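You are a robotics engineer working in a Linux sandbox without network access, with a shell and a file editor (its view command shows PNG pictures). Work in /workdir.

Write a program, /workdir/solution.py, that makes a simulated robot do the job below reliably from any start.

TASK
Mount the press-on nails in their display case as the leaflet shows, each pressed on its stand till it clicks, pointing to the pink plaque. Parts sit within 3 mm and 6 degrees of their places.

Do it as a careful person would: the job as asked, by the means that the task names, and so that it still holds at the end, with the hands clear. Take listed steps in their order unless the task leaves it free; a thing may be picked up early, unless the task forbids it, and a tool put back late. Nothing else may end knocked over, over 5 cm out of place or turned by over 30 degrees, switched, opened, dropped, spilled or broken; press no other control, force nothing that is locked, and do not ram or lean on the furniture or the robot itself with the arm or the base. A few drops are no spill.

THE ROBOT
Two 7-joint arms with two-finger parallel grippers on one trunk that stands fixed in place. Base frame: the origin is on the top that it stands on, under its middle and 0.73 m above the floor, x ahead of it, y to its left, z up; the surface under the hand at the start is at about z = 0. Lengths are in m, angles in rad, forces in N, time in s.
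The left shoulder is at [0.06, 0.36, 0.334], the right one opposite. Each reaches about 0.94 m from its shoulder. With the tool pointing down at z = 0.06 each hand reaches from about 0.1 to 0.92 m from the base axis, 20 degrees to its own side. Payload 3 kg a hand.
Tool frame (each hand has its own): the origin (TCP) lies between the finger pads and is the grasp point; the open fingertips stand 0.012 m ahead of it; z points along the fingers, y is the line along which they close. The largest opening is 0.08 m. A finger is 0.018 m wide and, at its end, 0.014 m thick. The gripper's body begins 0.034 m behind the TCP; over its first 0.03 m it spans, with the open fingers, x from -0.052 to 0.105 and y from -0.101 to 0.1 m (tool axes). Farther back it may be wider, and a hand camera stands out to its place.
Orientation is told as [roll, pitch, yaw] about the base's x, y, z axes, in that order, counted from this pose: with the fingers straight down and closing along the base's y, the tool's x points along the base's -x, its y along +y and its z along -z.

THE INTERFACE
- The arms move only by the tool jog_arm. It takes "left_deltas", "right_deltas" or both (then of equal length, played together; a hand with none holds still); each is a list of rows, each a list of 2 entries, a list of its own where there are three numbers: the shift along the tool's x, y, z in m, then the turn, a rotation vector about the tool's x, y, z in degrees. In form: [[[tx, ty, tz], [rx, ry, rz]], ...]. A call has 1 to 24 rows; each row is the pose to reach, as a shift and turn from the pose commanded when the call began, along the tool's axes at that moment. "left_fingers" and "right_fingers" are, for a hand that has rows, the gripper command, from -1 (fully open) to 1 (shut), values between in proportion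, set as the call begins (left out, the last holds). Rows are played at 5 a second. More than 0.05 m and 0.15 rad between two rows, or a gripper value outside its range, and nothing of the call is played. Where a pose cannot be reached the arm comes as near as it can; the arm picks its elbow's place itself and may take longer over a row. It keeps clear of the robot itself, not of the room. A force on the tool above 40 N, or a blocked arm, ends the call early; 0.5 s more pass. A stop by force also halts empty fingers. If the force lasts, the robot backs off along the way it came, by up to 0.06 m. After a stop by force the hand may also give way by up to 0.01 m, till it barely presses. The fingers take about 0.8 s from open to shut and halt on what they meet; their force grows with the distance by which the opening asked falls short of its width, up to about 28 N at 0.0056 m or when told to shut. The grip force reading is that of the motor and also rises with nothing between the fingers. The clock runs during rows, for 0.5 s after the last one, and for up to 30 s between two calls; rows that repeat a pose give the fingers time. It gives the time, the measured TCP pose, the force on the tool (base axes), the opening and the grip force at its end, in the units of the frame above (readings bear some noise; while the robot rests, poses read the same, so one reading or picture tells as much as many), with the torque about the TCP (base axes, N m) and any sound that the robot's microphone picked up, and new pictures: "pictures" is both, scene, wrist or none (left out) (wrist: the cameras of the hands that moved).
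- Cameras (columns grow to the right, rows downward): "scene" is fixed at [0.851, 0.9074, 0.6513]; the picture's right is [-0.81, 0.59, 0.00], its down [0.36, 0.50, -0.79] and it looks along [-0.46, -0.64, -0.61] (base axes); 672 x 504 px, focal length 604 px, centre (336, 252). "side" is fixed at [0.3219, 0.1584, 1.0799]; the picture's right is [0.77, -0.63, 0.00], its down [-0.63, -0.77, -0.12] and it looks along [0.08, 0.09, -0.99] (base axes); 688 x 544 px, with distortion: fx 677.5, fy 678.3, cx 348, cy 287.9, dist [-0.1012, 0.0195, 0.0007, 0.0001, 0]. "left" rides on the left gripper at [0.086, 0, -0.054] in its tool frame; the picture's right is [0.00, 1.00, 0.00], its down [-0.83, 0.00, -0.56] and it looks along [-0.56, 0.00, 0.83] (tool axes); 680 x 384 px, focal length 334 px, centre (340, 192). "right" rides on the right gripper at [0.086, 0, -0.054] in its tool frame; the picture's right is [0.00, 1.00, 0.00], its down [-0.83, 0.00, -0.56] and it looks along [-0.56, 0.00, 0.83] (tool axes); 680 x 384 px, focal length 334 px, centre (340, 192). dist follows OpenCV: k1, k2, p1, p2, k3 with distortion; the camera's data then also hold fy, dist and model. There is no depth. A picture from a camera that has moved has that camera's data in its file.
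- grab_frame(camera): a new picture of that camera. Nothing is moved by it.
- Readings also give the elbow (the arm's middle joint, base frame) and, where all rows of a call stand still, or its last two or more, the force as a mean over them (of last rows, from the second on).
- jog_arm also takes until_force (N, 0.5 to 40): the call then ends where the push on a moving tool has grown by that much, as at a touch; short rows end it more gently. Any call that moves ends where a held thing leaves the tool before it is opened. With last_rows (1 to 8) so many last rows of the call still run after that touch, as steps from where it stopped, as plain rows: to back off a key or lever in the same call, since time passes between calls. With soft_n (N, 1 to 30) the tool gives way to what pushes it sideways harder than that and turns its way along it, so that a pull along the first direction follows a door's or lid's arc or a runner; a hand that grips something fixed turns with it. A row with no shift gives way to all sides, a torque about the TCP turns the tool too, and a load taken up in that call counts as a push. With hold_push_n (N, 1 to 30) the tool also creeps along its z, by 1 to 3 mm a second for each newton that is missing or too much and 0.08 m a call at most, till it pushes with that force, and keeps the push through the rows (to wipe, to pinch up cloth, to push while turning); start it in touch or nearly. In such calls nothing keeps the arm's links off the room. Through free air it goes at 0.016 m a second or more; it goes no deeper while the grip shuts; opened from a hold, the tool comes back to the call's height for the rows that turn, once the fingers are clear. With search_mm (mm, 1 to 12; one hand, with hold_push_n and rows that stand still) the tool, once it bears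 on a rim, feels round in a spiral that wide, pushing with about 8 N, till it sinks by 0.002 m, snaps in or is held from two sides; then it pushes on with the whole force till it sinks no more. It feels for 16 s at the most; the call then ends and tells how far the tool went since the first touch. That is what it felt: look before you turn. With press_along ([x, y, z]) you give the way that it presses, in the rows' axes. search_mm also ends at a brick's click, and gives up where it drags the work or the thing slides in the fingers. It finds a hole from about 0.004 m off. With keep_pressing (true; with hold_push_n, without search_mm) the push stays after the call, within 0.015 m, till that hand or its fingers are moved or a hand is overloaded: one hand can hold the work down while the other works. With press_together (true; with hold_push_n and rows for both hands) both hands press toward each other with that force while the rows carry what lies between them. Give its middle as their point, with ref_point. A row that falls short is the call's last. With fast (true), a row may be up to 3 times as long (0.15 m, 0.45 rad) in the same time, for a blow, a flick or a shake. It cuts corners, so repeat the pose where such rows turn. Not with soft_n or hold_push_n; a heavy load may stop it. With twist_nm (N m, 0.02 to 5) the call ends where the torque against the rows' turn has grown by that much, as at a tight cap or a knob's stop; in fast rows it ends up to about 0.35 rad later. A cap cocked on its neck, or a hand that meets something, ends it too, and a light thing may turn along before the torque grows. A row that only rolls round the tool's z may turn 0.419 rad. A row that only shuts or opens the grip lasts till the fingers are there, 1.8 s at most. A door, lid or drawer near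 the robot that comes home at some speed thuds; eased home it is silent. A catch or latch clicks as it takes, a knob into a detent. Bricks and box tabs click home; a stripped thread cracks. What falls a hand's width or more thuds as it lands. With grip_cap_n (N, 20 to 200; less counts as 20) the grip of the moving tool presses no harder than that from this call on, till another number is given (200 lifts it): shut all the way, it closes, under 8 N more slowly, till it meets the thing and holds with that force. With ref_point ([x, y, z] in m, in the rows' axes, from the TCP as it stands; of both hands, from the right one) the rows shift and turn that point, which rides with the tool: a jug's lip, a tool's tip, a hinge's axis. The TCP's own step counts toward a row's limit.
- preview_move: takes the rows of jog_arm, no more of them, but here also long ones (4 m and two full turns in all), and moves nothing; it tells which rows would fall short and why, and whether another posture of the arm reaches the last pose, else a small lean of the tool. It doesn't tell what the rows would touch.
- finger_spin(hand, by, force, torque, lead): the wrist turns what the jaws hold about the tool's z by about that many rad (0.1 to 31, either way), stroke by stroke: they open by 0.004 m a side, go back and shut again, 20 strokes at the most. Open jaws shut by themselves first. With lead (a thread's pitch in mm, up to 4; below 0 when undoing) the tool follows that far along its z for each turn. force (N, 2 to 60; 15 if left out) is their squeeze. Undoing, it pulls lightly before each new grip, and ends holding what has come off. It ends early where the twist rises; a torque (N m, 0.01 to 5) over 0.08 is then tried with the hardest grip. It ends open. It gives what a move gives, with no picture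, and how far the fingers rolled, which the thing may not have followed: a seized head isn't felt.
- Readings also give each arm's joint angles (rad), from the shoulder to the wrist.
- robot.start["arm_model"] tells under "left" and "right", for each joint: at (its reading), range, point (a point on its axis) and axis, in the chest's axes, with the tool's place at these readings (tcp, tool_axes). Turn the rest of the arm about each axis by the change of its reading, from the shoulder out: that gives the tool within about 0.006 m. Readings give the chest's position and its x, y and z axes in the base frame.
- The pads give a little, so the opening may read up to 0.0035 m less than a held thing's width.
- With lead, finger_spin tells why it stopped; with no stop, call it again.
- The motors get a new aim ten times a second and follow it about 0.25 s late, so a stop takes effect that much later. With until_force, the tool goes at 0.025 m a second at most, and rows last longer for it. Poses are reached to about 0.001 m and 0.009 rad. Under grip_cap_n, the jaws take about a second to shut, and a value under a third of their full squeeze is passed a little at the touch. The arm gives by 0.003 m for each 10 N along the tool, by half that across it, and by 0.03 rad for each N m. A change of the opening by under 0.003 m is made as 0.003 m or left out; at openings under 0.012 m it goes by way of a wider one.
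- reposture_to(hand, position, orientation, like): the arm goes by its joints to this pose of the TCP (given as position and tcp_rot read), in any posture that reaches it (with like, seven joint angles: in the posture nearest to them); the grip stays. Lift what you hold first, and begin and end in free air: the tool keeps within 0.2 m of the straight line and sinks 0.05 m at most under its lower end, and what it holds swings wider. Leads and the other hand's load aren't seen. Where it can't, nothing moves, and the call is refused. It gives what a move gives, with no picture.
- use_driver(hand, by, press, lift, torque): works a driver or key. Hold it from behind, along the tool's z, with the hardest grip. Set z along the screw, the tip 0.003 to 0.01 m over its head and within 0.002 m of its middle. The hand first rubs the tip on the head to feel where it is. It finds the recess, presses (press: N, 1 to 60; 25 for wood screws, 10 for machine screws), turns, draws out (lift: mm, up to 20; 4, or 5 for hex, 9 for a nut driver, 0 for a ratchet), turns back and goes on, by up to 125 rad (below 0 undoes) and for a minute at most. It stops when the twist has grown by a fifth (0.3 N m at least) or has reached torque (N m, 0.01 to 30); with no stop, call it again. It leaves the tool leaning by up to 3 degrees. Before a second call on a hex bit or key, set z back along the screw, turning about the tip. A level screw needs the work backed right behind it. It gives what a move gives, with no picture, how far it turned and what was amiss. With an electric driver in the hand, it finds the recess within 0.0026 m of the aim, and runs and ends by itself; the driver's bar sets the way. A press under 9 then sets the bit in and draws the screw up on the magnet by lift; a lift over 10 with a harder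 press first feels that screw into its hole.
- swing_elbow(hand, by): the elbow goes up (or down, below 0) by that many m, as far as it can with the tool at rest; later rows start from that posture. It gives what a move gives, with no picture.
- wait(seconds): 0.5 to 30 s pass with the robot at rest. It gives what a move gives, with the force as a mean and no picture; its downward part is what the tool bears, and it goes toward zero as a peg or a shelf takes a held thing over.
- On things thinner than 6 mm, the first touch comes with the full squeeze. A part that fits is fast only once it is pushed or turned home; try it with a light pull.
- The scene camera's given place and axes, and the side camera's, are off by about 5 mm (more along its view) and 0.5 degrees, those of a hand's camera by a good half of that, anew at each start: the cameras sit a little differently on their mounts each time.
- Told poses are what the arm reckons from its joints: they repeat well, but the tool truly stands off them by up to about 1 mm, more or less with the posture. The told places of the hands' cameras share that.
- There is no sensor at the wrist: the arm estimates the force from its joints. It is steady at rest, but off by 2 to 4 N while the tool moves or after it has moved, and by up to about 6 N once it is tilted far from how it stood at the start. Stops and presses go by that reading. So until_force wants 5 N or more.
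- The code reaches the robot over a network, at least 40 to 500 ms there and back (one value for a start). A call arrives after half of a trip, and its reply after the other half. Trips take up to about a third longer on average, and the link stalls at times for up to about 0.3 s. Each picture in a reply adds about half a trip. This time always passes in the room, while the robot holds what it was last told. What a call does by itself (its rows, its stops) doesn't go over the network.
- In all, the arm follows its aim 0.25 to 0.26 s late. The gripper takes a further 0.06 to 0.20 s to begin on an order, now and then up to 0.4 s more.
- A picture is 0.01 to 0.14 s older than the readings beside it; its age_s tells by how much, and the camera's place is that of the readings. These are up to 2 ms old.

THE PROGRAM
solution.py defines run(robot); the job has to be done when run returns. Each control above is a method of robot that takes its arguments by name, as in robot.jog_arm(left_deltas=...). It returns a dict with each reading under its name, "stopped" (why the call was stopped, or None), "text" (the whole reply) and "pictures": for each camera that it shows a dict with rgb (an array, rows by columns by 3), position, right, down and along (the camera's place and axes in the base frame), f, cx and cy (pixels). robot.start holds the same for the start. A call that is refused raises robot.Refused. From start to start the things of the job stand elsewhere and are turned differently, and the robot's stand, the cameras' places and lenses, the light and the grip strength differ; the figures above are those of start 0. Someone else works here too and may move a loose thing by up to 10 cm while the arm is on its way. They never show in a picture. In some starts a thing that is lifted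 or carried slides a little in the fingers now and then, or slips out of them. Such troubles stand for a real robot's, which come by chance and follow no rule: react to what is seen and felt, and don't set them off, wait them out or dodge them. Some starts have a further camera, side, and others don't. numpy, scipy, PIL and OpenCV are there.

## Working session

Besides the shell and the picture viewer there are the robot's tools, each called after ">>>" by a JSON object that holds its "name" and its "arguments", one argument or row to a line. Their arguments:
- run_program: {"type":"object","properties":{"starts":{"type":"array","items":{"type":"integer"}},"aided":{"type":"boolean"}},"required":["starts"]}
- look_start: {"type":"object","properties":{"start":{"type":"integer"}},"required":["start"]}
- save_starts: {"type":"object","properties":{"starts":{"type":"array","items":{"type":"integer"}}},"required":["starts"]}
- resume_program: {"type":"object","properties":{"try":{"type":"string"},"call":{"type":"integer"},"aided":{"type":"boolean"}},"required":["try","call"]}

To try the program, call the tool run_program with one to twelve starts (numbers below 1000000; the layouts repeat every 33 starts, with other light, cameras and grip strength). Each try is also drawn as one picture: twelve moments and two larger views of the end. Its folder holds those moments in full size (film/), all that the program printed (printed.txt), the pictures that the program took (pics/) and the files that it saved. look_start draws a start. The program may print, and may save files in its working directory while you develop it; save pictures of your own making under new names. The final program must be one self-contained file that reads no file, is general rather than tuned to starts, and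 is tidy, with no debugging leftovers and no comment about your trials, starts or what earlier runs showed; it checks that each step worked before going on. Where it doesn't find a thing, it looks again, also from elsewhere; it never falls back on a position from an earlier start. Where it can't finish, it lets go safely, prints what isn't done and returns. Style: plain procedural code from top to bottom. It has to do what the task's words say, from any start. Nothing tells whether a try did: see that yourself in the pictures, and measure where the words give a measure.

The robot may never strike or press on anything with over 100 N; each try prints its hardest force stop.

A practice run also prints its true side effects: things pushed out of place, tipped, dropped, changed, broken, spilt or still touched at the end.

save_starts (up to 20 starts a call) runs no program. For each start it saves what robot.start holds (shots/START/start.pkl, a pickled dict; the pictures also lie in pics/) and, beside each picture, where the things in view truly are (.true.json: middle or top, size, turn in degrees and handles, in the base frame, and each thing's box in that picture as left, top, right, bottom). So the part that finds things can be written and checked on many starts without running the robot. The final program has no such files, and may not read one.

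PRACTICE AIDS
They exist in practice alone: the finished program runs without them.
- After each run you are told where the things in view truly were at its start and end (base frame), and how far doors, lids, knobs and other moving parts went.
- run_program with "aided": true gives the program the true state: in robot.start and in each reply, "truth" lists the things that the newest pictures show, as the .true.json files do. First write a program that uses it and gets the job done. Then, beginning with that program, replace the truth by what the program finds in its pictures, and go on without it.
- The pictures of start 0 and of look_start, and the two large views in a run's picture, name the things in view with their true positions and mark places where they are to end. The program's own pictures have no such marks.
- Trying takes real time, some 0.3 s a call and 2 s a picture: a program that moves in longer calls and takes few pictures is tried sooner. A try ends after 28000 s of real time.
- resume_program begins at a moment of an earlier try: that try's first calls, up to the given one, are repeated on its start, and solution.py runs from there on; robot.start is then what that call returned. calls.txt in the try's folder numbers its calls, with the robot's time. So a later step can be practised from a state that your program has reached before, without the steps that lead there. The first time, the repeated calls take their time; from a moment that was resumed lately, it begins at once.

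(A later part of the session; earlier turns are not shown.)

>>> {"name": "run_program", "arguments": {
  "starts": [841,842]
}}

```text
start 841: the program ran to its end; ended at 680 s after 233 calls; force stops 0; side effects: none; picture: runs/077_start841/film.png
truly, at the start (base frame, m): nail display base middle [0.363, -0.196, 0.011], turned -127.0 degrees; nail stand middle [0.22, -0.172, 0.023], turned -147.0 degrees; nail stand middle [0.311, -0.107, 0.023], turned -79.0 degrees; nail stand middle [0.123, -0.06, 0.023], turned 92.0 degrees; nail stand middle [0.169, -0.324, 0.023], turned 39.0 degrees; nail stand middle [0.092, -0.114, 0.023], turned -102.0 degrees; clear cover middle [0.588, -0.258, 0.034], turned -41.0 degrees; red nail tip middle [0.475, -0.438, 0.03], turned -59.0 degrees; blue nail tip middle [0.429, -0.537, 0.03], turned -59.0 degrees; white nail tip middle [0.391, -0.467, 0.03], turned 121.0 degrees; purple nail tip middle [0.5, -0.474, 0.03], turned 121.0 degrees; green nail tip middle [0.409, -0.503, 0.031], turned -59.0 degrees; leaflet middle [0.618, 0.033, 0.133], turned -54.0 degrees; nail drying block middle [0.453, -0.476, 0.016], turned -59.0 degrees
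truly, at the end (base frame, m): nail display base middle [0.363, -0.196, 0.011], turned -127.0 degrees; nail stand middle [0.386, -0.165, 0.037], turned 176.0 degrees; nail stand middle [0.409, -0.135, 0.037], turned -89.0 degrees; nail stand middle [0.363, -0.196, 0.037], turned -65.0 degrees; nail stand middle [0.169, -0.324, 0.023], turned 39.0 degrees; nail stand middle [0.34, -0.227, 0.037], turned -19.0 degrees; clear cover middle [0.588, -0.258, 0.034], turned -41.0 degrees; red nail tip middle [0.475, -0.438, 0.03], turned -59.0 degrees; blue nail tip middle [0.429, -0.537, 0.03], turned -59.0 degrees; white nail tip middle [0.391, -0.467, 0.03], turned 121.0 degrees; purple nail tip middle [0.5, -0.474, 0.03], turned 121.0 degrees; green nail tip middle [0.409, -0.503, 0.031], turned -59.0 degrees; nail drying block middle [0.453, -0.476, 0.016], turned -59.0 degrees
stand in hole 5: the left hand fell short: out of reach
stand in hole 5: the left hand fell short: out of reach
stand in hole 5: the left hand fell short: out of reach
stand in hole 5: the left hand fell short: out of reach
stand in hole 5: the left hand fell short: out of reach
stand in hole 5: the left hand fell short: out of reach
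stand in hole 5: the left hand fell short: out of reach
stand in hole 5: the left hand fell short: out of reach
stand in hole 5: the left hand fell short: out of reach
stand in hole 5: the left hand fell short: out of reach
stand in hole 5: the left hand fell short: out of reach
stand in hole 5: the left hand fell short: out of reach
stand in hole 5: the left hand fell short: out of reach
stand in hole 5: the left hand fell short: out of reach
stand in hole 5: the left hand fell short: out of reach
stand in hole 5: the left hand fell short: out of reach
stand in hole 5: the left hand fell short: out of reach
stand in hole 5: the left hand fell short: out of reach
stand in hole 5: the left hand fell short: out of reach
stand in hole 5: the left hand fell short: out of reach
stand in hole 5: the left hand fell short: out of reach
stand in hole 5: the left hand fell short: out of reach
stand in hole 5: the left hand fell short: out of reach
stand in hole 5: the left hand fell short: out of reach
stand in hole 5: the left hand fell short: out of reach
stand in hole 5: the left hand fell short: out of reach
stand in hole 5: the left hand fell short: out of reach
stand in hole 5: the left hand fell short: out of reach
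stand in hole 5: the left hand fell short: out of reach
stand in hole 5: the left hand fell short: out of reach
stand in hole 5: the left hand fell short: out of reach
stand in hole 5: the left hand fell short: out of reach
stand in hole 5: the left hand fell short: out of reach
stand in hole 5: the left hand fell short: out of reach
stand in hole 5: the left hand fell short: out of reach
Not done: stand in hole 5, red nail, blue nail, white nail, purple nail, green nail, cover

start 842: the program ran to its end; ended at 797 s after 434 calls; force stops 0; side effects: none; picture: runs/077_start842/film.png
truly, at the start (base frame, m): nail display base middle [0.431, 0.36, 0.011], turned 139.0 degrees; nail stand middle [0.256, 0.307, 0.023], turned 56.0 degrees; nail stand middle [0.503, 0.548, 0.023], turned -152.0 degrees; nail stand middle [0.25, 0.244, 0.023], turned 61.0 degrees; nail stand middle [0.464, 0.064, 0.023], turned 128.0 degrees; nail stand middle [0.366, 0.146, 0.023], turned -38.0 degrees; clear cover middle [0.623, 0.246, 0.034], turned -153.0 degrees; red nail tip middle [0.154, 0.096, 0.03], turned -154.0 degrees; blue nail tip middle [0.058, 0.149, 0.03], turned -154.0 degrees; white nail tip middle [0.132, 0.181, 0.03], turned 26.0 degrees; purple nail tip middle [0.116, 0.073, 0.03], turned 26.0 degrees; green nail tip middle [0.094, 0.166, 0.031], turned -154.0 degrees; leaflet middle [0.61, -0.038, 0.133], turned -140.0 degrees
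truly, at the end (base frame, m): nail display base middle [0.431, 0.32, 0.011], turned 138.0 degrees; nail stand middle [0.374, 0.37, 0.037], turned 45.0 degrees; nail stand middle [0.431, 0.32, 0.037], turned -28.0 degrees; nail stand middle [0.46, 0.295, 0.037], turned 79.0 degrees; nail stand middle [0.402, 0.345, 0.037], turned 102.0 degrees; nail stand middle [0.488, 0.27, 0.037], turned -63.0 degrees; clear cover middle [0.431, 0.32, 0.048], turned 139.0 degrees; red nail tip middle [0.489, 0.271, 0.058], turned 139.0 degrees; blue nail tip middle [0.461, 0.296, 0.058], turned 139.0 degrees; white nail tip middle [0.432, 0.321, 0.058], turned 138.0 degrees; purple nail tip middle [0.403, 0.346, 0.058], turned 137.0 degrees; green nail tip middle [0.375, 0.372, 0.058], turned 139.0 degrees; nail drying block middle [0.157, 0.119, 0.016], turned -130.0 degrees
cover: the cover doesn't go in
```

```bash
cd /workdir; ls runs/077_start841 | head; cat runs/077_start841/printed.txt | head -20; wc -l src/*.py; wc -l runs/077_start841/calls.txt
```

```text
calls.txt
film
film.png
pics
printed.txt
solution.py
stand in hole 5: the left hand fell short: out of reach
stand in hole 5: the left hand fell short: out of reach
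stand in hole 5: the left hand fell short: out of reach
stand in hole 5: the left hand fell short: out of reach
stand in hole 5: the left hand fell short: out of reach
stand in hole 5: the left hand fell short: out of reach
stand in hole 5: the left hand fell short: out of reach
stand in hole 5: the left hand fell short: out of reach
stand in hole 5: the left hand fell short: out of reach
stand in hole 5: the left hand fell short: out of reach
stand in hole 5: the left hand fell short: out of reach
stand in hole 5: the left hand fell short: out of reach
stand in hole 5: the left hand fell short: out of reach
stand in hole 5: the left hand fell short: out of reach
stand in hole 5: the left hand fell short: out of reach
stand in hole 5: the left hand fell short: out of reach
stand in hole 5: the left hand fell short: out of reach
stand in hole 5: the left hand fell short: out of reach
stand in hole 5: the left hand fell short: out of reach
stand in hole 5: the left hand fell short: out of reach
   207 src/a_arm.py
   166 src/b_things.py
   408 src/c_plan.py
   193 src/d_move.py
   250 src/e_see.py
   383 src/f_find.py
   604 src/g_job.py
  2211 total
162 runs/077_start841/calls.txt
```

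```bash
cd /workdir; cat src/d_move.py
```

```text
# ---------------------------------------------------------------- moving

def act(control, **arguments):
    """Call a control and keep track of the readings and of what is in the hand."""
    reply = getattr(state["robot"], control)(**arguments)
    state["reading"].update(reply)
    if "snap" in str(reply.get("heard")):
        state["clicked"].update(name for name in NAILS if name in state["placed"] or is_held(name))
    held = state["held"]
    if held:
        state["things"][held["name"]] = tool_of(held["hand"]) @ inverse(held["hold"])
        width = width_of(held["hand"])
        if width < held["asked"] + 0.0005 or "left the tool" in (reply.get("stopped") or ""):
            state["held"] = None
            state["aim"][held["hand"]] = tool_of(held["hand"])
            forget(held["name"])
            raise Trouble(f"the {held['name']} slipped out of the fingers")
        if abs(width - held["width"]) > 0.0015:
            held["tries"] = 0
    return reply


def is_held(name):
    return bool(state["held"]) and state["held"]["name"] == name


def forget(name):
    """A thing is no longer where it was; if it lay on the rack, that may have been moved with it."""
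    things = state["things"]
    if name in things:
        pose = state["last seen"][name] = things.pop(name)
        if "rack" in things and apart(pose, things["rack"]) < 0.11 and pose[2, 3] < 0.024:
            forget("rack")
    state["placed"].pop(name, None)
    state["inspected"] = False


def bumped():
    """Something was in the way, so the cover, the one tall thing that is loose, may have been moved."""
    if not is_held("cover") and "cover" not in state["placed"]:
        forget("cover")


def carried_balls(hand):
    """Balls that fill the fingers and what they hold, in the tool's axes."""
    balls, held = finger_balls(width_of(hand)), state["held"]
    if not held or held["hand"] != hand:
        return balls
    low, high = points_of(held["name"]).min(0), points_of(held["name"]).max(0)
    middles = (low + high) / 2 + np.outer(np.linspace(-0.4, 0.4, 5), (high[0] - low[0], 0, 0))
    radius = math.hypot(*(high - low)[1:]) / 2
    return np.vstack([balls, np.insert(placed(inverse(held["hold"]), middles), 3, radius, 1)])


def route(hand, goal):
    """Postures that lead to the goal clear of everything, by straight joint moves."""
    start, rng, held = joints_of(hand), state["rng"], state["held"]
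    planes, carried = solids(without(state["things"], held and held["name"])), carried_balls(hand)

    def spare(joints):
        tips, axes = link_frames(hand, joints)[6]
        load = tips[:, None] + carried[:, :3] @ axes.swapaxes(1, 2)
        room = np.min([room_gap(hand, joints, planes), (distance_to(planes, load) - carried[:, 3]).min(1),
                       gaps(load, carried[:, 3], TRUNK_BALLS[:, :3], TRUNK_BALLS[:, 3]) + 0.01], 0)
        return np.minimum(own_gap(hand, joints, joints_of(OTHER[hand])) - 0.02, room - 0.025)

    ends = np.array([start, goal])
    tight = np.minimum(spare(ends), 0) - 0.002
    edge = min(TABLE_EDGE + 0.08, *link_frames(hand, ends)[6][0] @ state["inward"]) - 0.01 if held else -9

    def is_clear(a, b):
        joints = np.linspace(a, b, int(np.abs(b - a).max() / 0.04) + 2)
        needed = np.minimum((tight + 0.04 * np.abs(joints[:, None] - ends).max(-1)).min(1), 0)
        tips = link_frames(hand, joints)[6][0]
        astray = np.linalg.norm(tips - np.linspace(tips[0], tips[-1], len(tips)), axis=1).max()
        return (astray < 0.17 and tips[:, 2].min() > tips[[0, -1], 2].min() - 0.035
                and (tips @ state["inward"]).min() > edge and (spare(joints) >= needed).all())

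    if is_clear(start, goal):
        return [goal]
    for spread in (0.15, 0.3, 0.6, 1.0):
        via = start + rng.uniform(-0.2, 1.2, (1500, 1)).clip(0, 1) * (goal - start) + rng.normal(0, spread, (1500, 7))
        via[::2, [2, 4]] *= 0.3
        via[::2, 5] = math.pi - via[::2, 1] - via[::2, 3]
        via = via[((via > LOW + 0.05) & (via < HIGH - 0.05)).all(1)]
        nodes = np.vstack([ends, via[(spare(via) > 0.005) & (link_frames(hand, via)[6][0][:, 2] > 0.11)][:90]])
        tips, axes = link_frames(hand, nodes)[6]
        cost = np.linalg.norm(nodes[:, None] - nodes, axis=-1) + 2 + axes[:, 2, 2] + 3 * tips[:, 2]
        checked = set()
        for _ in range(400):
            before = dijkstra(cost, indices=0, return_predecessors=True)[1]
            if before[1] < 0:
                break
            chain = [1]
            while chain[0]:
                chain.insert(0, before[chain[0]])
            for a, b in zip(chain, chain[1:]):
                if (a, b) not in checked and not is_clear(nodes[a], nodes[b]):
                    cost[a, b] = cost[b, a] = 0
                    break
                checked.add((a, b))
            else:
                return list(nodes[chain[1:]])
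    state["failed"].append((hand, pose_from(*link_frames(hand, goal)[6])))
    raise Trouble(f"there is no clear way for the {hand} arm")


def travel(hand, goal):
    """Take the arm through free air into a posture, once the other arm is folded away."""
    other = OTHER[hand]
    if np.abs(joints_of(other) - rest_posture(other)).max() > 0.3:
        follow_route(other, rest_posture(other))
    follow_route(hand, goal)


def follow_route(hand, goal):
    """A leg that the robot refuses is gone in halves."""
    legs = route(hand, goal)
    while legs:
        tool = pose_from(*link_frames(hand, legs[0])[6])
        try:
            reply = act("reposture_to", hand=hand, position=tool[:3, 3].tolist(), like=legs[0].tolist(),
                        orientation=Rotation.from_matrix((tool @ DOWNWARD)[:3, :3]).as_euler("xyz").tolist())
        except state["robot"].Refused:
            if np.abs(legs[0] - joints_of(hand)).max() > 0.4 and len(legs) < 12:
                legs.insert(0, (legs[0] + joints_of(hand)) / 2)
            else:
                move(hand, tool)
                legs.pop(0)
            continue
        state["aim"][hand] = tool_of(hand) if reply["stopped"] else tool
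        if reply["stopped"]:
            bumped()
            raise Trouble(f"the {hand} arm was stopped on its way: {reply['stopped']}")
        legs.pop(0)


def jog(hand, *poses, step=0.02, opening=None, **options):
    """Lead the tool straight through some poses and let it come to rest, or stop where the options say."""
    aim = state["aim"][hand]
    rows = []
    for start, end in zip((aim,) + poses, poses):
        change = between(start, end)
        count = int(max(np.linalg.norm(change[:3]) / step, np.linalg.norm(change[3:]) / 0.1)) + 1
        rows += [between(aim, start @ nudge(change * (row + 1) / count)) for row in range(count)]
    rows = [[row[:3].tolist(), np.degrees(row[3:]).tolist()] for row in rows + rows[-1:]]
    if opening is not None:
        options[hand + "_fingers"] = float(np.clip(1 - opening / 0.04, -1, 1))
    reply = act("jog_arm", **{hand + "_deltas": rows}, **options)
    state["aim"][hand] = tool_of(hand) if reply["stopped"] or "out of reach" in reply["text"] else poses[-1]
    return reply


def move(hand, *poses, **options):
    """Jog through free air, and make sure of getting there."""
    reply = jog(hand, *poses, **options)
    if difference(tool_of(hand), poses[-1]) > 0.004:
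        state["failed"].append((hand, poses[-1]))
        if reply["stopped"]:
            bumped()
        raise Trouble(f"the {hand} hand fell short: {reply['stopped'] or 'out of reach'}")


def touch_down(hand, depth, force=6):
    """Sink slowly till the tool meets something, by this depth at most; tells whether it did."""
    goal = at(z=-depth) @ state["aim"][hand]
    reply = jog(hand, goal, step=max(0.0015, depth / 22), until_force=force)
    if "out of reach" in reply["text"] and not reply["stopped"] and difference(tool_of(hand), goal) > 0.007:
        state["failed"].append((hand, goal))
        raise Trouble(f"the {hand} hand can't get low enough")
    return bool(reply["stopped"])


def set_fingers(hand, opening):
    jog(hand, state["aim"][hand], opening=opening)


def rise(hand, height):
    """Go straight up till the tool is at least this high."""
    if tool_of(hand)[2, 3] < height - 0.005:
        jog(hand, at(z=height - state["aim"][hand][2, 3]) @ state["aim"][hand])


def home_in(hand, pose, along, across):
    """The joints stick, so go up and come down till the tool is this close to a pose, along the pads and across."""
    for _ in range(6):
        off = between(tool_of(hand), pose)
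        if abs(off[1]) < across and math.hypot(off[0], off[2] / 2) < along:
            return
        aim = state["aim"][hand] @ nudge(0.8 * off)
        move(hand, at(z=0.006) @ aim, aim, step=0.003)
```

```bash
cd /workdir; cat src/g_job.py
```

```text
# ---------------------------------------------------------------- handling things

def close_on(plan):
    """Shut the fingers and give the opening asked; on a nail no further than needed, lest they ride up on it."""
    name, hand = plan["name"], plan["hand"]
    least = END_GRIP if by_ends(name, plan["hold"]) else width_across(name) - 0.007 if name in NAILS else 0
    stepwise = name in NAILS and plan["manner"] is rough_holds
    for asked in [*np.arange(width_of(hand) - 0.011, least + 0.003, -0.0035)] * stepwise + [least]:
        set_fingers(hand, asked)
        if width_of(hand) > asked + 0.0012:
            break
    return asked


def sight(plan, views):
    """Where a thing is that is about to be gripped; of a nail's poses that are gripped alike, the planned one."""
    name, pose = plan["name"], confirm(plan["name"], views)
    if name in NAILS and (plan["manner"] is rough_holds or not is_upright(pose)):
        same = rivals(name, pose) if plan["manner"] is rough_holds else turned(pose, 2)
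        note(name, min(same, key=lambda rival: difference(rival, plan["pose"])))
    return state["things"][name]


def straddle(hand, tool):
    """Feel the way down on both sides of a cover that sits askew on the base, and push it to the middle."""
    set_fingers(hand, 0.08)
    for aside in (0, 0.017, -0.017):
        move(hand, at(z=0.006) @ state["aim"][hand], at(z=0.038) @ tool @ at(y=aside))
        if not touch_down(hand, 0.031, 5):
            move(hand, at(z=0.007) @ tool, tool, step=0.002, until_force=12)
            return
    forget("cover")
    raise Trouble("the fingers don't get round the cover")


def grip(plan):
    """Close the fingers on a thing as planned; tells whether it lay where the plan has it."""
    name, hand, hold, things = plan["name"], plan["hand"], plan["hold"], state["things"]
    log("plan", name, hand, "cost %.1f" % plan["cost"], "lean %.2f" % math.asin((plan["pose"] @ hold)[2, 0]))
    things[name] = plan["pose"]
    state["fumbles"][name] += 1
    learn_camera(hand)
    travel(hand, plan["joints"])
    set_fingers(hand, plan["opening"])
    views = [look(hand)]
    tool = sight(plan, views) @ hold
    if difference(tool, plan["pose"] @ hold) > 0.015:
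        return False
    move(hand, at(z=0.06) @ tool, at(z=0.035 if name in (*STANDS, "cover") else 0.02) @ tool, until_force=12)
    pose = sight(plan, views + [look(hand)])
    if difference(pose @ hold, tool) > 0.008:
        return False
    tool = pose @ hold
    if name in NAILS and not is_perched(pose) and is_upright(pose) != by_ends(name, hold):
        move(hand, at(z=0.008) @ tool, step=0.005, until_force=12)
        if not touch_down(hand, 0.018):
            raise Trouble(f"there is nothing under the {name}")
    elif name == "cover" and is_covered():
        straddle(hand, tool)
    else:
        move(hand, at(z=0.015) @ tool, tool, step=0.005, until_force=12)
        if name in NAILS:
            home_in(hand, tool, 0.0008, 0.00025 if is_perched(pose) else 0.001)
    log("before grip", between(tool_of(hand), tool))
    plan["asked"] = close_on(plan)
    expected = 0.03 if by_ends(name, hold) else 0.068 if name == "cover" and is_on_side(pose) else width_across(name)
    log("after grip", between(tool_of(hand), tool), width_of(hand), "asked", plan["asked"], plan["manner"].__name__)
    misfit = plan["manner"] is holds and not -0.0045 < width_of(hand) - expected < 0.002
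    if misfit or width_of(hand) < plan["asked"] + 0.0012:
        set_fingers(hand, plan["opening"])
        forget(name)
        raise Trouble(f"the fingers didn't get the {name}")
    state["fumbles"][name] = 0
    return True


def pick(plan, tries=0):
    """Take a thing up, for so many tries at its place in the base; tells whether it is in the hand."""
    name, hand, things = plan["name"], plan["hand"], state["things"]
    if not grip(plan):
        return False
    hold = inverse(things[name]) @ tool_of(hand)
    hold = hold @ at(y=inverse(hold)[1, 3])
    state["held"] = {"hand": hand, "name": name, "opening": plan["opening"], "hold": hold, "as taken": hold,
                     "rest": things[name], "tries": tries, "asked": plan["asked"], "width": width_of(hand)}
    aim = state["aim"][hand]
    move(hand, at(z=0.012) @ aim, step=0.004)
    jog(hand, HOVER @ aim)
    return True


def carry(goals):
    """Bring the held thing above the handiest of some goals, and give that goal."""
    held = state["held"]
    planes = obstacles(held["name"], goals[0], state["things"])
    _, joints, goal = cheapest(held["hand"], goals, held["hold"], planes, held["opening"] - 0.002)
    log("carry cost %.1f" % _)
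    if joints is None:
        held["tries"] = 0
        raise Trouble(f"the place for the {held['name']} is out of reach")
    travel(held["hand"], joints)
    return goal


def let_go(hand, name):
    """Open the fingers and rise; where a stand may have come out with its nail on, they have to pass that too."""
    state["held"], with_nail = None, name in STANDS and state["clicked"] - set(state["placed"])
    set_fingers(hand, 0.037 if with_nail else min(width_of(hand) + 0.008, 0.08))
    move(hand, at(z=0.02) @ state["aim"][hand], step=0.005)
    jog(hand, at(z=0.07) @ state["aim"][hand])


def table_goals(name, posture, turns=12):
    """Poses in which a thing can be left on the table in some posture, clear of the other things."""
    planes = solids(without(state["things"], name))
    goals = [goal for spot in free_spots(name, 0.14 if name == "cover" else 0.07)
             for goal in turned(spot @ grounded(name, posture), turns)]
    gaps = [clearance(placed(goal, points_of(name)) * (1, 1, 0) + (0, 0, 0.005), planes) for goal in goals]
    return [goal for goal, gap in zip(goals, gaps) if gap >= min(0.02, max(gaps) - 0.003)]


def lower(goals):
    """Bring the held thing down onto the table at the handiest of some goals, and give that goal."""
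    held, goal = state["held"], carry(goals)
    move(held["hand"], at(z=0.05) @ goal @ held["hold"], until_force=12)
    if not touch_down(held["hand"], 0.028):
        touch_down(held["hand"], 0.03)
    return goal


def set_down(goals=None):
    """Leave the held thing on the table, as it was taken if no goals are given, and look at it anew."""
    held = state["held"]
    state["things"][held["name"]] = lower(goals or table_goals(held["name"], held["rest"]))
    state["held"] = None
    forget(held["name"])
    let_go(held["hand"], held["name"])


def hand_over():
    """Pass the held nail to the other hand, which takes it from its top side."""
    held = state["held"]
    hand, other, name = held["hand"], OTHER[held["hand"]], held["name"]
    giving, waiting, ends = plan_meeting(hand, name, held["hold"])
    set_fingers(other, END_OPENING)
    travel(hand, giving)
    follow_route(other, waiting)
    check_hold(look(hand))
    tool = state["things"][name] @ ends
    try:
        move(other, tool @ at(z=-0.03), tool, step=0.01, until_force=12)
        set_fingers(other, END_GRIP)
        log("hand over", between(tool_of(other), tool), width_of(other))
        if not END_GRIP + 0.0007 < width_of(other) < 0.03:
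            raise Trouble(f"the {other} hand didn't get the {name} nail")
        state["held"] = dict(held, hand=other, hold=ends, opening=END_OPENING, rest=np.eye(4),
                             asked=END_GRIP, width=width_of(other))
    finally:
        empty = OTHER[state["held"]["hand"]] if state["held"] else other
        set_fingers(empty, width_of(empty) + 0.012)
        jog(empty, state["aim"][empty] @ at(z=-0.09))


def drag(plan):
    """Move a lying thing along with the fingertips, set on it or behind it; the cover is rolled onto its rim."""
    name, hand = plan["name"], plan["hand"]
    log("plan", plan["manner"].__name__, name, hand, "cost %.1f" % plan["cost"], "lean %.2f" % math.asin((plan["pose"] @ plan["hold"])[2, 0]))
    learn_camera(hand)
    travel(hand, plan["joints"])
    set_fingers(hand, 0.05)
    off = (confirm(name, [look(hand)]) - plan["pose"])[:2, 3]
    if plan["manner"] is shoves and np.linalg.norm(off) > 0.005:
        return
    tool = at(*off * (plan["manner"] is not shoves)) @ plan["pose"] @ plan["hold"]
    shift = plan["goal"] @ inverse(plan["pose"])
    forget(name)
    set_fingers(hand, plan["opening"])
    move(hand, at(z=0.05) @ tool, at(z=0.008) @ tool, until_force=12)
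    if plan["manner"] is shoves:
        move(hand, tool, step=0.002, until_force=6)
        jog(hand, shift @ tool, step=0.004, until_force=6)
    elif plan["manner"] is rolls:
        touch_down(hand, 0.014, 5)
        path = roll_path(plan["pose"], math.atan2(shift[1, 3], shift[0, 3]))
        jog(hand, *(step @ state["aim"][hand] for step in path), step=0.007, until_force=30)
    elif touch_down(hand, 0.014, 5) and tool_of(hand)[2, 3] < tool[2, 3] + 0.003:
        jog(hand, shift @ state["aim"][hand], step=0.004, hold_push_n=6, press_along=(-tool[2, :3]).tolist())
    state["last seen"][name] = at(*(tool_of(hand) - tool)[:2, 3]) @ plan["pose"]
    jog(hand, at(z=0.02) @ state["aim"][hand], step=0.005)


def sweep_out(name, plan):
    """Set the cover down by a lying thing that no hand can reach, and sweep the thing out with it."""
    hand = plan["hand"]
    if not pick(plan):
        return
    lower([plan["goal"]])
    log("plan sweep", name, "cost %.1f" % plan["cost"], state["things"][name][:2, 3], plan["pull"][:2, 3], between(plan["goal"], state["things"][name])[:2], "cover z", state["things"]["cover"][2, 3])
    state["things"][name], eased = plan["pull"] @ state["things"][name], at(z=0.001) @ state["aim"][hand]
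    jog(hand, eased, plan["pull"] @ eased, step=0.007, until_force=16)
    jog(hand, at(z=0.05) @ state["aim"][hand], step=0.005)
    rise(hand, 0.16)
    set_down()
    forget(name)


def fetch(name):
    """Get a thing out of a tight spot; one that has fallen is dragged, gripped anyhow, pushed or swept, by turns."""
    things, state["fumbles"][name] = state["things"], 0
    manners = [rough_holds, shoves] if has_fallen(name) else [holds]
    if name in STANDS and is_upright(things[name]):
        del manners[1:]
    elif name in NAILS and things[name][2, 3] < 0.008:
        manners.insert(0, rubs)
    if has_fallen(name) and things[name][2, 3] < 0.012 and state["fetches"][name]:
        manners.append(sweeps)
    state["fetches"][name] += 1
    for manner in np.roll(manners, 1 - state["fetches"][name]):
        goals = ways_out(name) if manner is rubs else table_goals(name, things[name])
        plan = plan_sweep(name) if manner is sweeps else plan_transfer(name, goals, things, manner=manner)
        if manner is not sweeps and plan["cost"] > 12 and make_way(name, goals, plan["cost"], manner):
            return
        if plan["cost"] < np.inf:
            state["failed"].append((plan["hand"], HOVER @ plan["pose"] @ plan["hold"]))
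            if manner in (rubs, shoves):
                drag(plan)
            elif manner is sweeps:
                sweep_out(name, plan)
            elif pick(plan):
                set_down()
            return
    doubt(name)
    raise Trouble(f"the {name} is out of reach")


def take(plan, goals, tries):
    """Pick a thing up as planned or, if that is awkward, do what makes it easier; tells whether it is in the hand."""
    if plan["cost"] > (5 if tries else 9) and make_way(plan["name"], goals, plan["cost"]):
        return False
    if plan["cost"] == np.inf:
        fetch(plan["name"])
        return False
    return pick(plan, tries)


def set_upright(name):
    """Turn a fallen nail over between the hands, or raise a fallen stand so far that it tips onto its foot."""
    goals = table_goals(name, at(pitch=0.42) if name in STANDS else state["things"][name])
    if not take(plan_transfer(name, goals, state["things"]), goals, 0):
        return
    if name in NAILS:
        hand_over()
    set_down(goals if name in STANDS else None)


def right_cover():
    """Roll the toppled cover toward its rim, once it lies where that can be done."""
    here = [state["things"]["cover"]]
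    plan = plan_transfer("cover", here, state["things"], manner=rolls)
    if plan["cost"] > 7 and make_way("cover", here, plan["cost"], rolls):
        return
    if plan["cost"] == np.inf:
        doubt("cover")
        raise Trouble("there is no room to right the cover")
    drag(plan)


def slide(plan):
    """Slide the base or the rack over the table."""
    name, hand = plan["name"], plan["hand"]
    if not grip(plan):
        return
    change, before, start = plan["goal"] @ inverse(state["things"][name]), tool_of(hand), state["aim"][hand]
    end = pose_from((*(change @ start)[:2, 3], start[2, 3]), turn(2, yaw_of(change)) @ start[:3, :3])
    jog(hand, end, step=max(0.007, apart(start, end) / 22), until_force=15)
    state["things"].update(moved_to(name, tool_of(hand) @ inverse(before) @ state["things"][name]))
    let_go(hand, name)


def make_way(name, goals, cost, manner=holds):
    """Move the cover, the rack or the thing itself, if that makes its way to the goals easier; tells whether it did."""
    things, best, limit, changes = state["things"], None, min(cost, 30), []
    if name in NAILS and is_on_rib(things[name]) and free_ribs():
        changes.append(("rack", small_shifts("rack")))
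    if name != "cover" and plan_transfer(name, goals, without(things, "cover"), limit - 1, manner)["cost"] < limit:
        changes.append(("cover", table_goals("cover", things["cover"])))
    if manner in (holds, rolls):
        changes.append((name, table_goals(name, things[name], 1 if len(alike(name, things[name])) > 2 else 6)))
    for mover, poses in changes:
        handling, weight = 3 if mover in NAILS else 1, 1 if mover == name else 1 / 3
        for pose in poses:
            after = plan_transfer(name, goals, moved_to(mover, pose), limit - handling, manner)["cost"] + handling
            if after < limit:
                plan = plan_transfer(mover, alike(mover, pose), things, (limit - after) / weight)
                if plan["cost"] < np.inf:
                    best, limit = plan, after + weight * plan["cost"]
    log("make way", name, "%.1f -> %.1f" % (cost, limit), best and best["name"])
    if best and best["name"] == "rack":
        slide(best)
    elif best and pick(best):
        set_down(alike(best["name"], best["goal"]))
    return best is not None


def arrange_base():
    """Slide the empty base a little if that makes its holes much easier to reach; further only if it has to be."""
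    def toil(base, limit):
        things = {**without(state["things"], "cover", *STANDS), "base": base}
        things.update({name: base @ seat(index) for index, name in enumerate(STANDS)})
        total = 0
        for name in ("red", "green", "blue", "purple", "white"):
            goal = base @ place_of(name)
            planes = obstacles(name, goal, things)
            place_only = min(extra + reach(hand, goal @ hold, planes, opening - 0.002)[0]
                             for extra, hold, opening in holds(name, goal, planes) for hand in SIDE)
            total += min(plan_transfer(name, [goal], things, 7)["cost"], 7 + min(place_only, 20))
            total += min(plan_transfer(name, [goal], {**things, name: goal}, 10, touches)["cost"], 10)
            if total > limit:
                break
        return total

    things = state["things"]
    best, limit = None, toil(things["base"], np.inf) - 5
    log("base awkwardness %.1f" % (limit + 5))
    for distance, bearable in ((0.04, 12), (0.09, 65)):
        for pose in small_shifts("base", distance) if limit > bearable else []:
            after = toil(pose, limit)
            if after < limit:
                plan = plan_transfer("base", [pose], things, 3 * (limit - after))
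                if plan["cost"] < np.inf:
                    best, limit = plan, after + plan["cost"] / 3
    log("base then %.1f" % limit, best is not None)
    if best:
        slide(best)
    state["base arranged"] = not best or difference(things["base"], best["goal"]) < 0.01


# ---------------------------------------------------------------- the job

def line_up(name, place):
    """Bring the held part just above its place; gives the place and the tool's pose for it."""
    held, things = state["held"], state["things"]
    hand = held["hand"]
    goal = carry(alike(name, things["base"] @ place))
    place, planned = inverse(things["base"]) @ goal, goal @ held["hold"]
    views = [look(hand)]
    check_hold(views[0])
    tool = confirm("base", views) @ place @ held["hold"]
    if difference(tool, planned) > 0.02:
        raise Trouble("the base or the hold isn't as planned")
    move(hand, at(z=0.07) @ tool, at(z=0.058 if name == "cover" else 0.025) @ tool, until_force=12)
    views.append(look(hand))
    check_hold(views[1])
    tool = confirm("base", views) @ place @ held["hold"]
    if name == "cover":
        move(hand, at(z=0.055) @ tool, at(z=0.016) @ tool, step=0.005, until_force=8)
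    move(hand, at(z=0.017) @ tool, at(z=0.0105) @ tool, step=0.004, until_force=8)
    home_in(hand, at(z=0.0105) @ tool, 0.0004, 0.0004)
    return place, tool


def sink_in(hand, tool):
    """Lower the held part till it rests in its place; where it lands on an edge, try a little aside."""
    name, above = state["held"]["name"], state["aim"][hand]
    shifts = sorted(itertools.product(range(-4, 5), (-1, 0, 1)), key=lambda shift: math.hypot(0.6 * shift[0], shift[1]))
    for shift in shifts[:19 if name == "cover" else 11 if name in STANDS or name in state["clicked"] else 1]:
        if any(shift):
            aside = at(*turn(2, yaw_of(tool)) @ (*shift, 0) * 0.001) @ above
            move(hand, above, at(z=0.003) @ aside, aside, step=0.003)
        if not touch_down(hand, 0.0145, 5) and name in NAILS and tool_of(hand)[2, 3] < tool[2, 3] - 0.0025:
            forget(stand_in(NAILS.index(name)))
            raise Trouble(f"there is no stand under the {name} nail")
        log("lowered", shift, between(tool_of(hand), tool))
        if tool_of(hand)[2, 3] < tool[2, 3] + 0.0032:
            return
    state["held"]["tries"] -= 1
    raise Trouble(f"the {name} doesn't go in")


def settle_cover(hand):
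    """One end of the cover may still ride on the lining, so ease it along both ways and let it sink each time."""
    middle, lengthwise = at(z=0.001) @ state["aim"][hand], state["things"]["base"][:3, 0]
    state["held"] = None
    for shift in (0.0045, -0.0045):
        set_fingers(hand, width_across("cover") + 0.006)
        set_fingers(hand, 0)
        jog(hand, at(z=0.001) @ state["aim"][hand], at(*shift * lengthwise) @ middle, step=0.002, until_force=15)
        jog(hand, tool_of(hand))


def feel_height(plan):
    """How much higher than planned the fingertips meet something; a first stop may be a false one."""
    hand, tool = plan["hand"], plan["pose"] @ plan["hold"]
    travel(hand, plan["joints"])
    set_fingers(hand, plan["opening"])
    jog(hand, at(z=0.013) @ tool, until_force=8)
    for _ in range(2):
        touched = touch_down(hand, state["aim"][hand][2, 3] - tool[2, 3] + 0.007, 5)
        height = tool_of(hand)[2, 3] - tool[2, 3]
        log("felt", "%.1f" % (1000 * height), touched, hand, "cost %.1f" % plan["cost"])
        if height < 0.004:
            break
    jog(hand, at(z=0.01) @ state["aim"][hand], HOVER @ tool)
    return height if touched else min(height, 0)


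def check_cover():
    """Touch the cover over the two outer nails: where its rim rides on the lining, it stands too high."""
    things = without(state["things"], "cover")
    for name in (NAILS[0], NAILS[-1]):
        things[name] = at(z=0.02) @ things[name]
        plan = plan_transfer(name, [things[name]], things, 30, touches)
        height = feel_height(plan) if plan["cost"] < np.inf else 0
        if height < -0.0045:
            forget("cover")
            raise Trouble("the cover isn't on the base")
        if height > 0.004:
            del state["placed"]["cover"]
            raise Trouble("the cover rides on the lining")


def install(name, place):
    """Put the held part in its place."""
    hand = state["held"]["hand"]
    place, tool = line_up(name, place)
    sink_in(hand, tool)
    state["placed"][name] = place
    if name == "cover" and tool_of(hand)[2, 3] - tool[2, 3] > 0.001 - abs(state["held"]["hold"][0, 3]) / 30:
        settle_cover(hand)
    let_go(hand, name)
    if name == "cover":
        check_cover()
    else:
        review(hand, name)


def review(hand, name):
    """Look at the base and at the part that was just set in it."""
    note("base", state["things"]["base"])
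    views = [look(hand)]
    confirm("base", views)
    check_placed(name, views)


def press_on(name):
    """Press a nail onto its stand with the shut fingertips, harder and harder, till it clicks."""
    things = state["things"]
    plan = plan_transfer(name, [things[name]], things, manner=touches)
    if plan["cost"] > 12 and make_way(name, [things[name]], plan["cost"], touches):
        return
    if plan["cost"] == np.inf:
        raise Trouble(f"the {name} nail is out of reach")
    hand = plan["hand"]
    log("press plan", name, hand, "cost %.1f" % plan["cost"], "lean %.2f" % math.asin(plan["hold"][2, 0]), "yaw %.0f" % math.degrees(yaw_of(plan["hold"])))
    learn_camera(hand)
    travel(hand, plan["joints"])
    set_fingers(hand, plan["opening"])
    tool = confirm("base", [look(hand)]) @ place_of(name) @ plan["hold"]
    move(hand, at(z=0.05) @ tool, at(z=0.01) @ tool, until_force=8)
    home_in(hand, at(z=0.01) @ tool, 0.0006, 0.0008)
    touch_down(hand, 0.014, 5)
    touching = aim = state["aim"][hand]
    while name not in state["clicked"] and aim[2, 3] > touching[2, 3] - 0.025:
        aim = at(*0.8 * (touching - tool_of(hand))[:2, 3], -0.0022) @ aim
        reply = jog(hand, aim)
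        log("press", between(tool_of(hand), tool), state["reading"][hand + "_wrist_force"], name in state["clicked"])
        gave_way = (tool_of(hand) @ inverse(plan["hold"]))[2, 3] < ON_STAND - 0.004
        if gave_way or reply["stopped"] or reply[hand + "_wrist_force"][2] >= 31:
            break
    jog(hand, touching, at(z=0.01) @ touching, step=0.004)
    jog(hand, HOVER @ touching)
    set_fingers(hand, 0.03)
    review(hand, name)
    if name not in state["clicked"]:
        del state["placed"][name]
        raise Trouble(f"the {name} nail didn't click")
    state["turns"][name] = 0
    state["inspected"] &= name != NAILS[-1]


def straighten(name):
    """Turn a nail that sits crooked on its stand, without lifting it."""
    plan = plan_transfer(name, [state["things"]["base"] @ place_of(name)], state["things"])
    state["turns"][name] += 1
    log("straighten", name, "%.1f" % plan["cost"])
    if plan["cost"] < np.inf:
        slide(plan)
    state["placed"][name], state["inspected"] = place_of(name), False


def steps_left():
    """The leaflet's steps that aren't done: what each is called, the parts that would do, and their place."""
    loose = [name for name in STANDS if name not in state["placed"]]
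    mounted = state["clicked"] & set(state["placed"])
    steps = [(f"stand in hole {index + 1}", loose, seat(index)) for index in range(5) if stand_in(index) is None]
    steps += [(f"{name} nail", [name], place_of(name)) for name in NAILS if name not in mounted]
    return steps if "cover" in state["placed"] else steps + [("cover", ["cover"], place_of("cover"))]


def work_on(names, place):
    """Do the next thing that brings one of these parts to a place in the base."""
    things, held = state["things"], state["held"]
    goals = alike(names[0], things["base"] @ place)
    if held:
        if held["name"] in names and held["tries"] > 0:
            install(held["name"], place)
        else:
            set_down()
        return
    if names[0] in state["placed"]:
        press_on(names[0])
        return
    if not is_upright(things["cover"]) and ("cover" in names or state["setbacks"] < 2):
        right_cover()
        return
    shift, twist = np.linalg.norm(between(goals[0], things[names[0]]).reshape(2, 3), axis=1)
    if names[0] in NAILS and shift < 0.004 and twist < 0.6 and state["turns"][names[0]] < 4:
        straighten(names[0])
        return
    fallen = [name for name in names if not is_upright(things[name]) or has_fallen(name) and state["fumbles"][name] > 2]
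    names = [name for name in names if name not in fallen]
    if fallen and (not names or state["setbacks"] < 5 or things[fallen[0]][2, 3] > 0.023):
        (fetch if state["fumbles"][fallen[0]] > 2 else set_upright)(fallen[0])
        return
    plan = {"cost": np.inf, "name": names[0]}
    for name in sorted(names, key=lambda name: apart(things[name], goals[0])):
        plan = min(plan, plan_transfer(name, goals, things, plan["cost"] - 0.5), key=lambda option: option["cost"])
    take(plan, goals, 3)


def back_off():
    """Bring the hands up into free air."""
    for hand in SIDE:
        rise(hand, 0.16 if is_held("cover") else 0.12)


def begin(robot):
    """The hands start over the work, so the wall is on the side away from them."""
    side = 1 if robot.start["left_position"][1] + robot.start["right_position"][1] > 0 else -1
    state.update({"robot": robot, "reading": dict(robot.start), "near": "left" if side > 0 else "right",
                  "along": np.array([1, side, 0]) / math.sqrt(2), "inward": np.array([1, -side, 0]) / math.sqrt(2),
                  "things": {}, "last seen": {}, "home": {}, "placed": {}, "held": None, "clicked": set(),
                  "ribs": {}, "base arranged": False, "inspected": True, "rng": np.random.default_rng(0),
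                  "mistaken": [], "failed": [], "setbacks": 0,
                  **{kind: collections.Counter() for kind in ("fumbles", "fetches", "turns", "askew")},
                  "mount": {hand: CAMERA for hand in SIDE}, "calibrated": set(),
                  "table tint": {hand: np.float32([0.22, 0.03, 4.8]) for hand in SIDE}})
    state["aim"] = {hand: tool_of(hand) for hand in SIDE}


def finish():
    """Leave the hands empty and clear of everything."""
    try:
        back_off()
        if state["held"]:
            set_down()
    except (Trouble, state["robot"].Refused) as trouble:
        print(trouble)
    if state["held"]:
        hand = state["held"]["hand"]
        state["held"] = None
        for _ in range(int(tool_of(hand)[2, 3] / 0.03) + 1):
            if jog(hand, at(z=-0.03) @ state["aim"][hand], step=0.002, until_force=6)["stopped"]:
                break
        set_fingers(hand, min(width_of(hand) + 0.008, 0.08))
    for hand in SIDE:
        rise(hand, 0.2)


def run(robot):
    begin(robot)
    for hand in SIDE:
        rise(hand, 0.34)
    effort = {}
    while steps_left():
        step, names, place = steps_left()[0]
        if step not in effort:
            state["setbacks"] = 0
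        effort[step] = effort.get(step, 0) + 1
        if effort[step] > 70 or is_covered() and state["fetches"]["cover"] > 5:
            break
        try:
            back_off()
            find_missing()
            if not state["base arranged"]:
                arrange_base()
            elif is_covered() and not state["held"]:
                fetch("cover")
            elif state["placed"] and not state["inspected"] and not state["held"]:
                inspect_base()
            else:
                work_on(names, place)
        except (Trouble, robot.Refused) as trouble:
            print(f"{step}: {trouble}")
            log("TROUBLE", step, trouble)
            state["setbacks"] += 1
            if state["held"]:
                state["held"]["tries"] -= 1
            effort[step] += 16 if str(trouble).startswith("can't find") else 1
    finish()
    if steps_left():
        print("Not done: " + ", ".join(step for step, _, _ in steps_left()))
```

```bash
cd /workdir; tail -n 80 runs/077_start841/calls.txt | cut -c1-220 | head -60; tail -3 runs/077_start841/printed.txt
```

```text
83 156.7 s reposture_to
84 157.9 s jog_arm
85 158.1 s grab_frame
86 161.4 s jog_arm
87 161.5 s grab_frame
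88 164.2 s jog_arm
89 165.7 s jog_arm
90 167.5 s jog_arm
91 169.2 s jog_arm
92 170.2 s jog_arm
93 176.2 s reposture_to
94 176.4 s grab_frame
95 180.3 s jog_arm
96 180.4 s grab_frame
97 182.5 s jog_arm
98 185.2 s jog_arm
99 186.5 s jog_arm
100 188.3 s jog_arm
101 190.0 s jog_arm
102 190.1 s grab_frame
103 195.9 s reposture_to
104 199.1 s reposture_to
105 200.3 s jog_arm
106 200.4 s grab_frame
107 203.7 s jog_arm
108 203.8 s grab_frame
109 206.3 s jog_arm
110 207.9 s jog_arm
111 209.4 s jog_arm
112 211.1 s jog_arm
113 213.3 s reposture_to
114 215.2 s reposture_to
115 215.3 s grab_frame
116 219.4 s jog_arm
117 219.5 s grab_frame
118 221.8 s jog_arm
119 224.2 s jog_arm
120 225.4 s jog_arm
121 227.3 s jog_arm
122 228.9 s jog_arm
123 229.1 s grab_frame
124 243.1 s reposture_to
125 244.8 s reposture_to
126 246.2 s reposture_to
127 248.0 s jog_arm
128 260.8 s jog_arm
129 273.5 s jog_arm
130 286.1 s jog_arm
131 298.6 s jog_arm
132 310.9 s jog_arm
133 323.8 s jog_arm
134 336.9 s jog_arm
135 348.9 s jog_arm
136 361.3 s jog_arm
137 373.5 s jog_arm
138 385.8 s jog_arm
139 396.8 s jog_arm
140 409.2 s jog_arm
141 421.6 s jog_arm
142 434.3 s jog_arm
stand in hole 5: the left hand fell short: out of reach
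stand in hole 5: the left hand fell short: out of reach
Not done: stand in hole 5, red nail, blue nail, white nail, purple nail, green nail, cover
```

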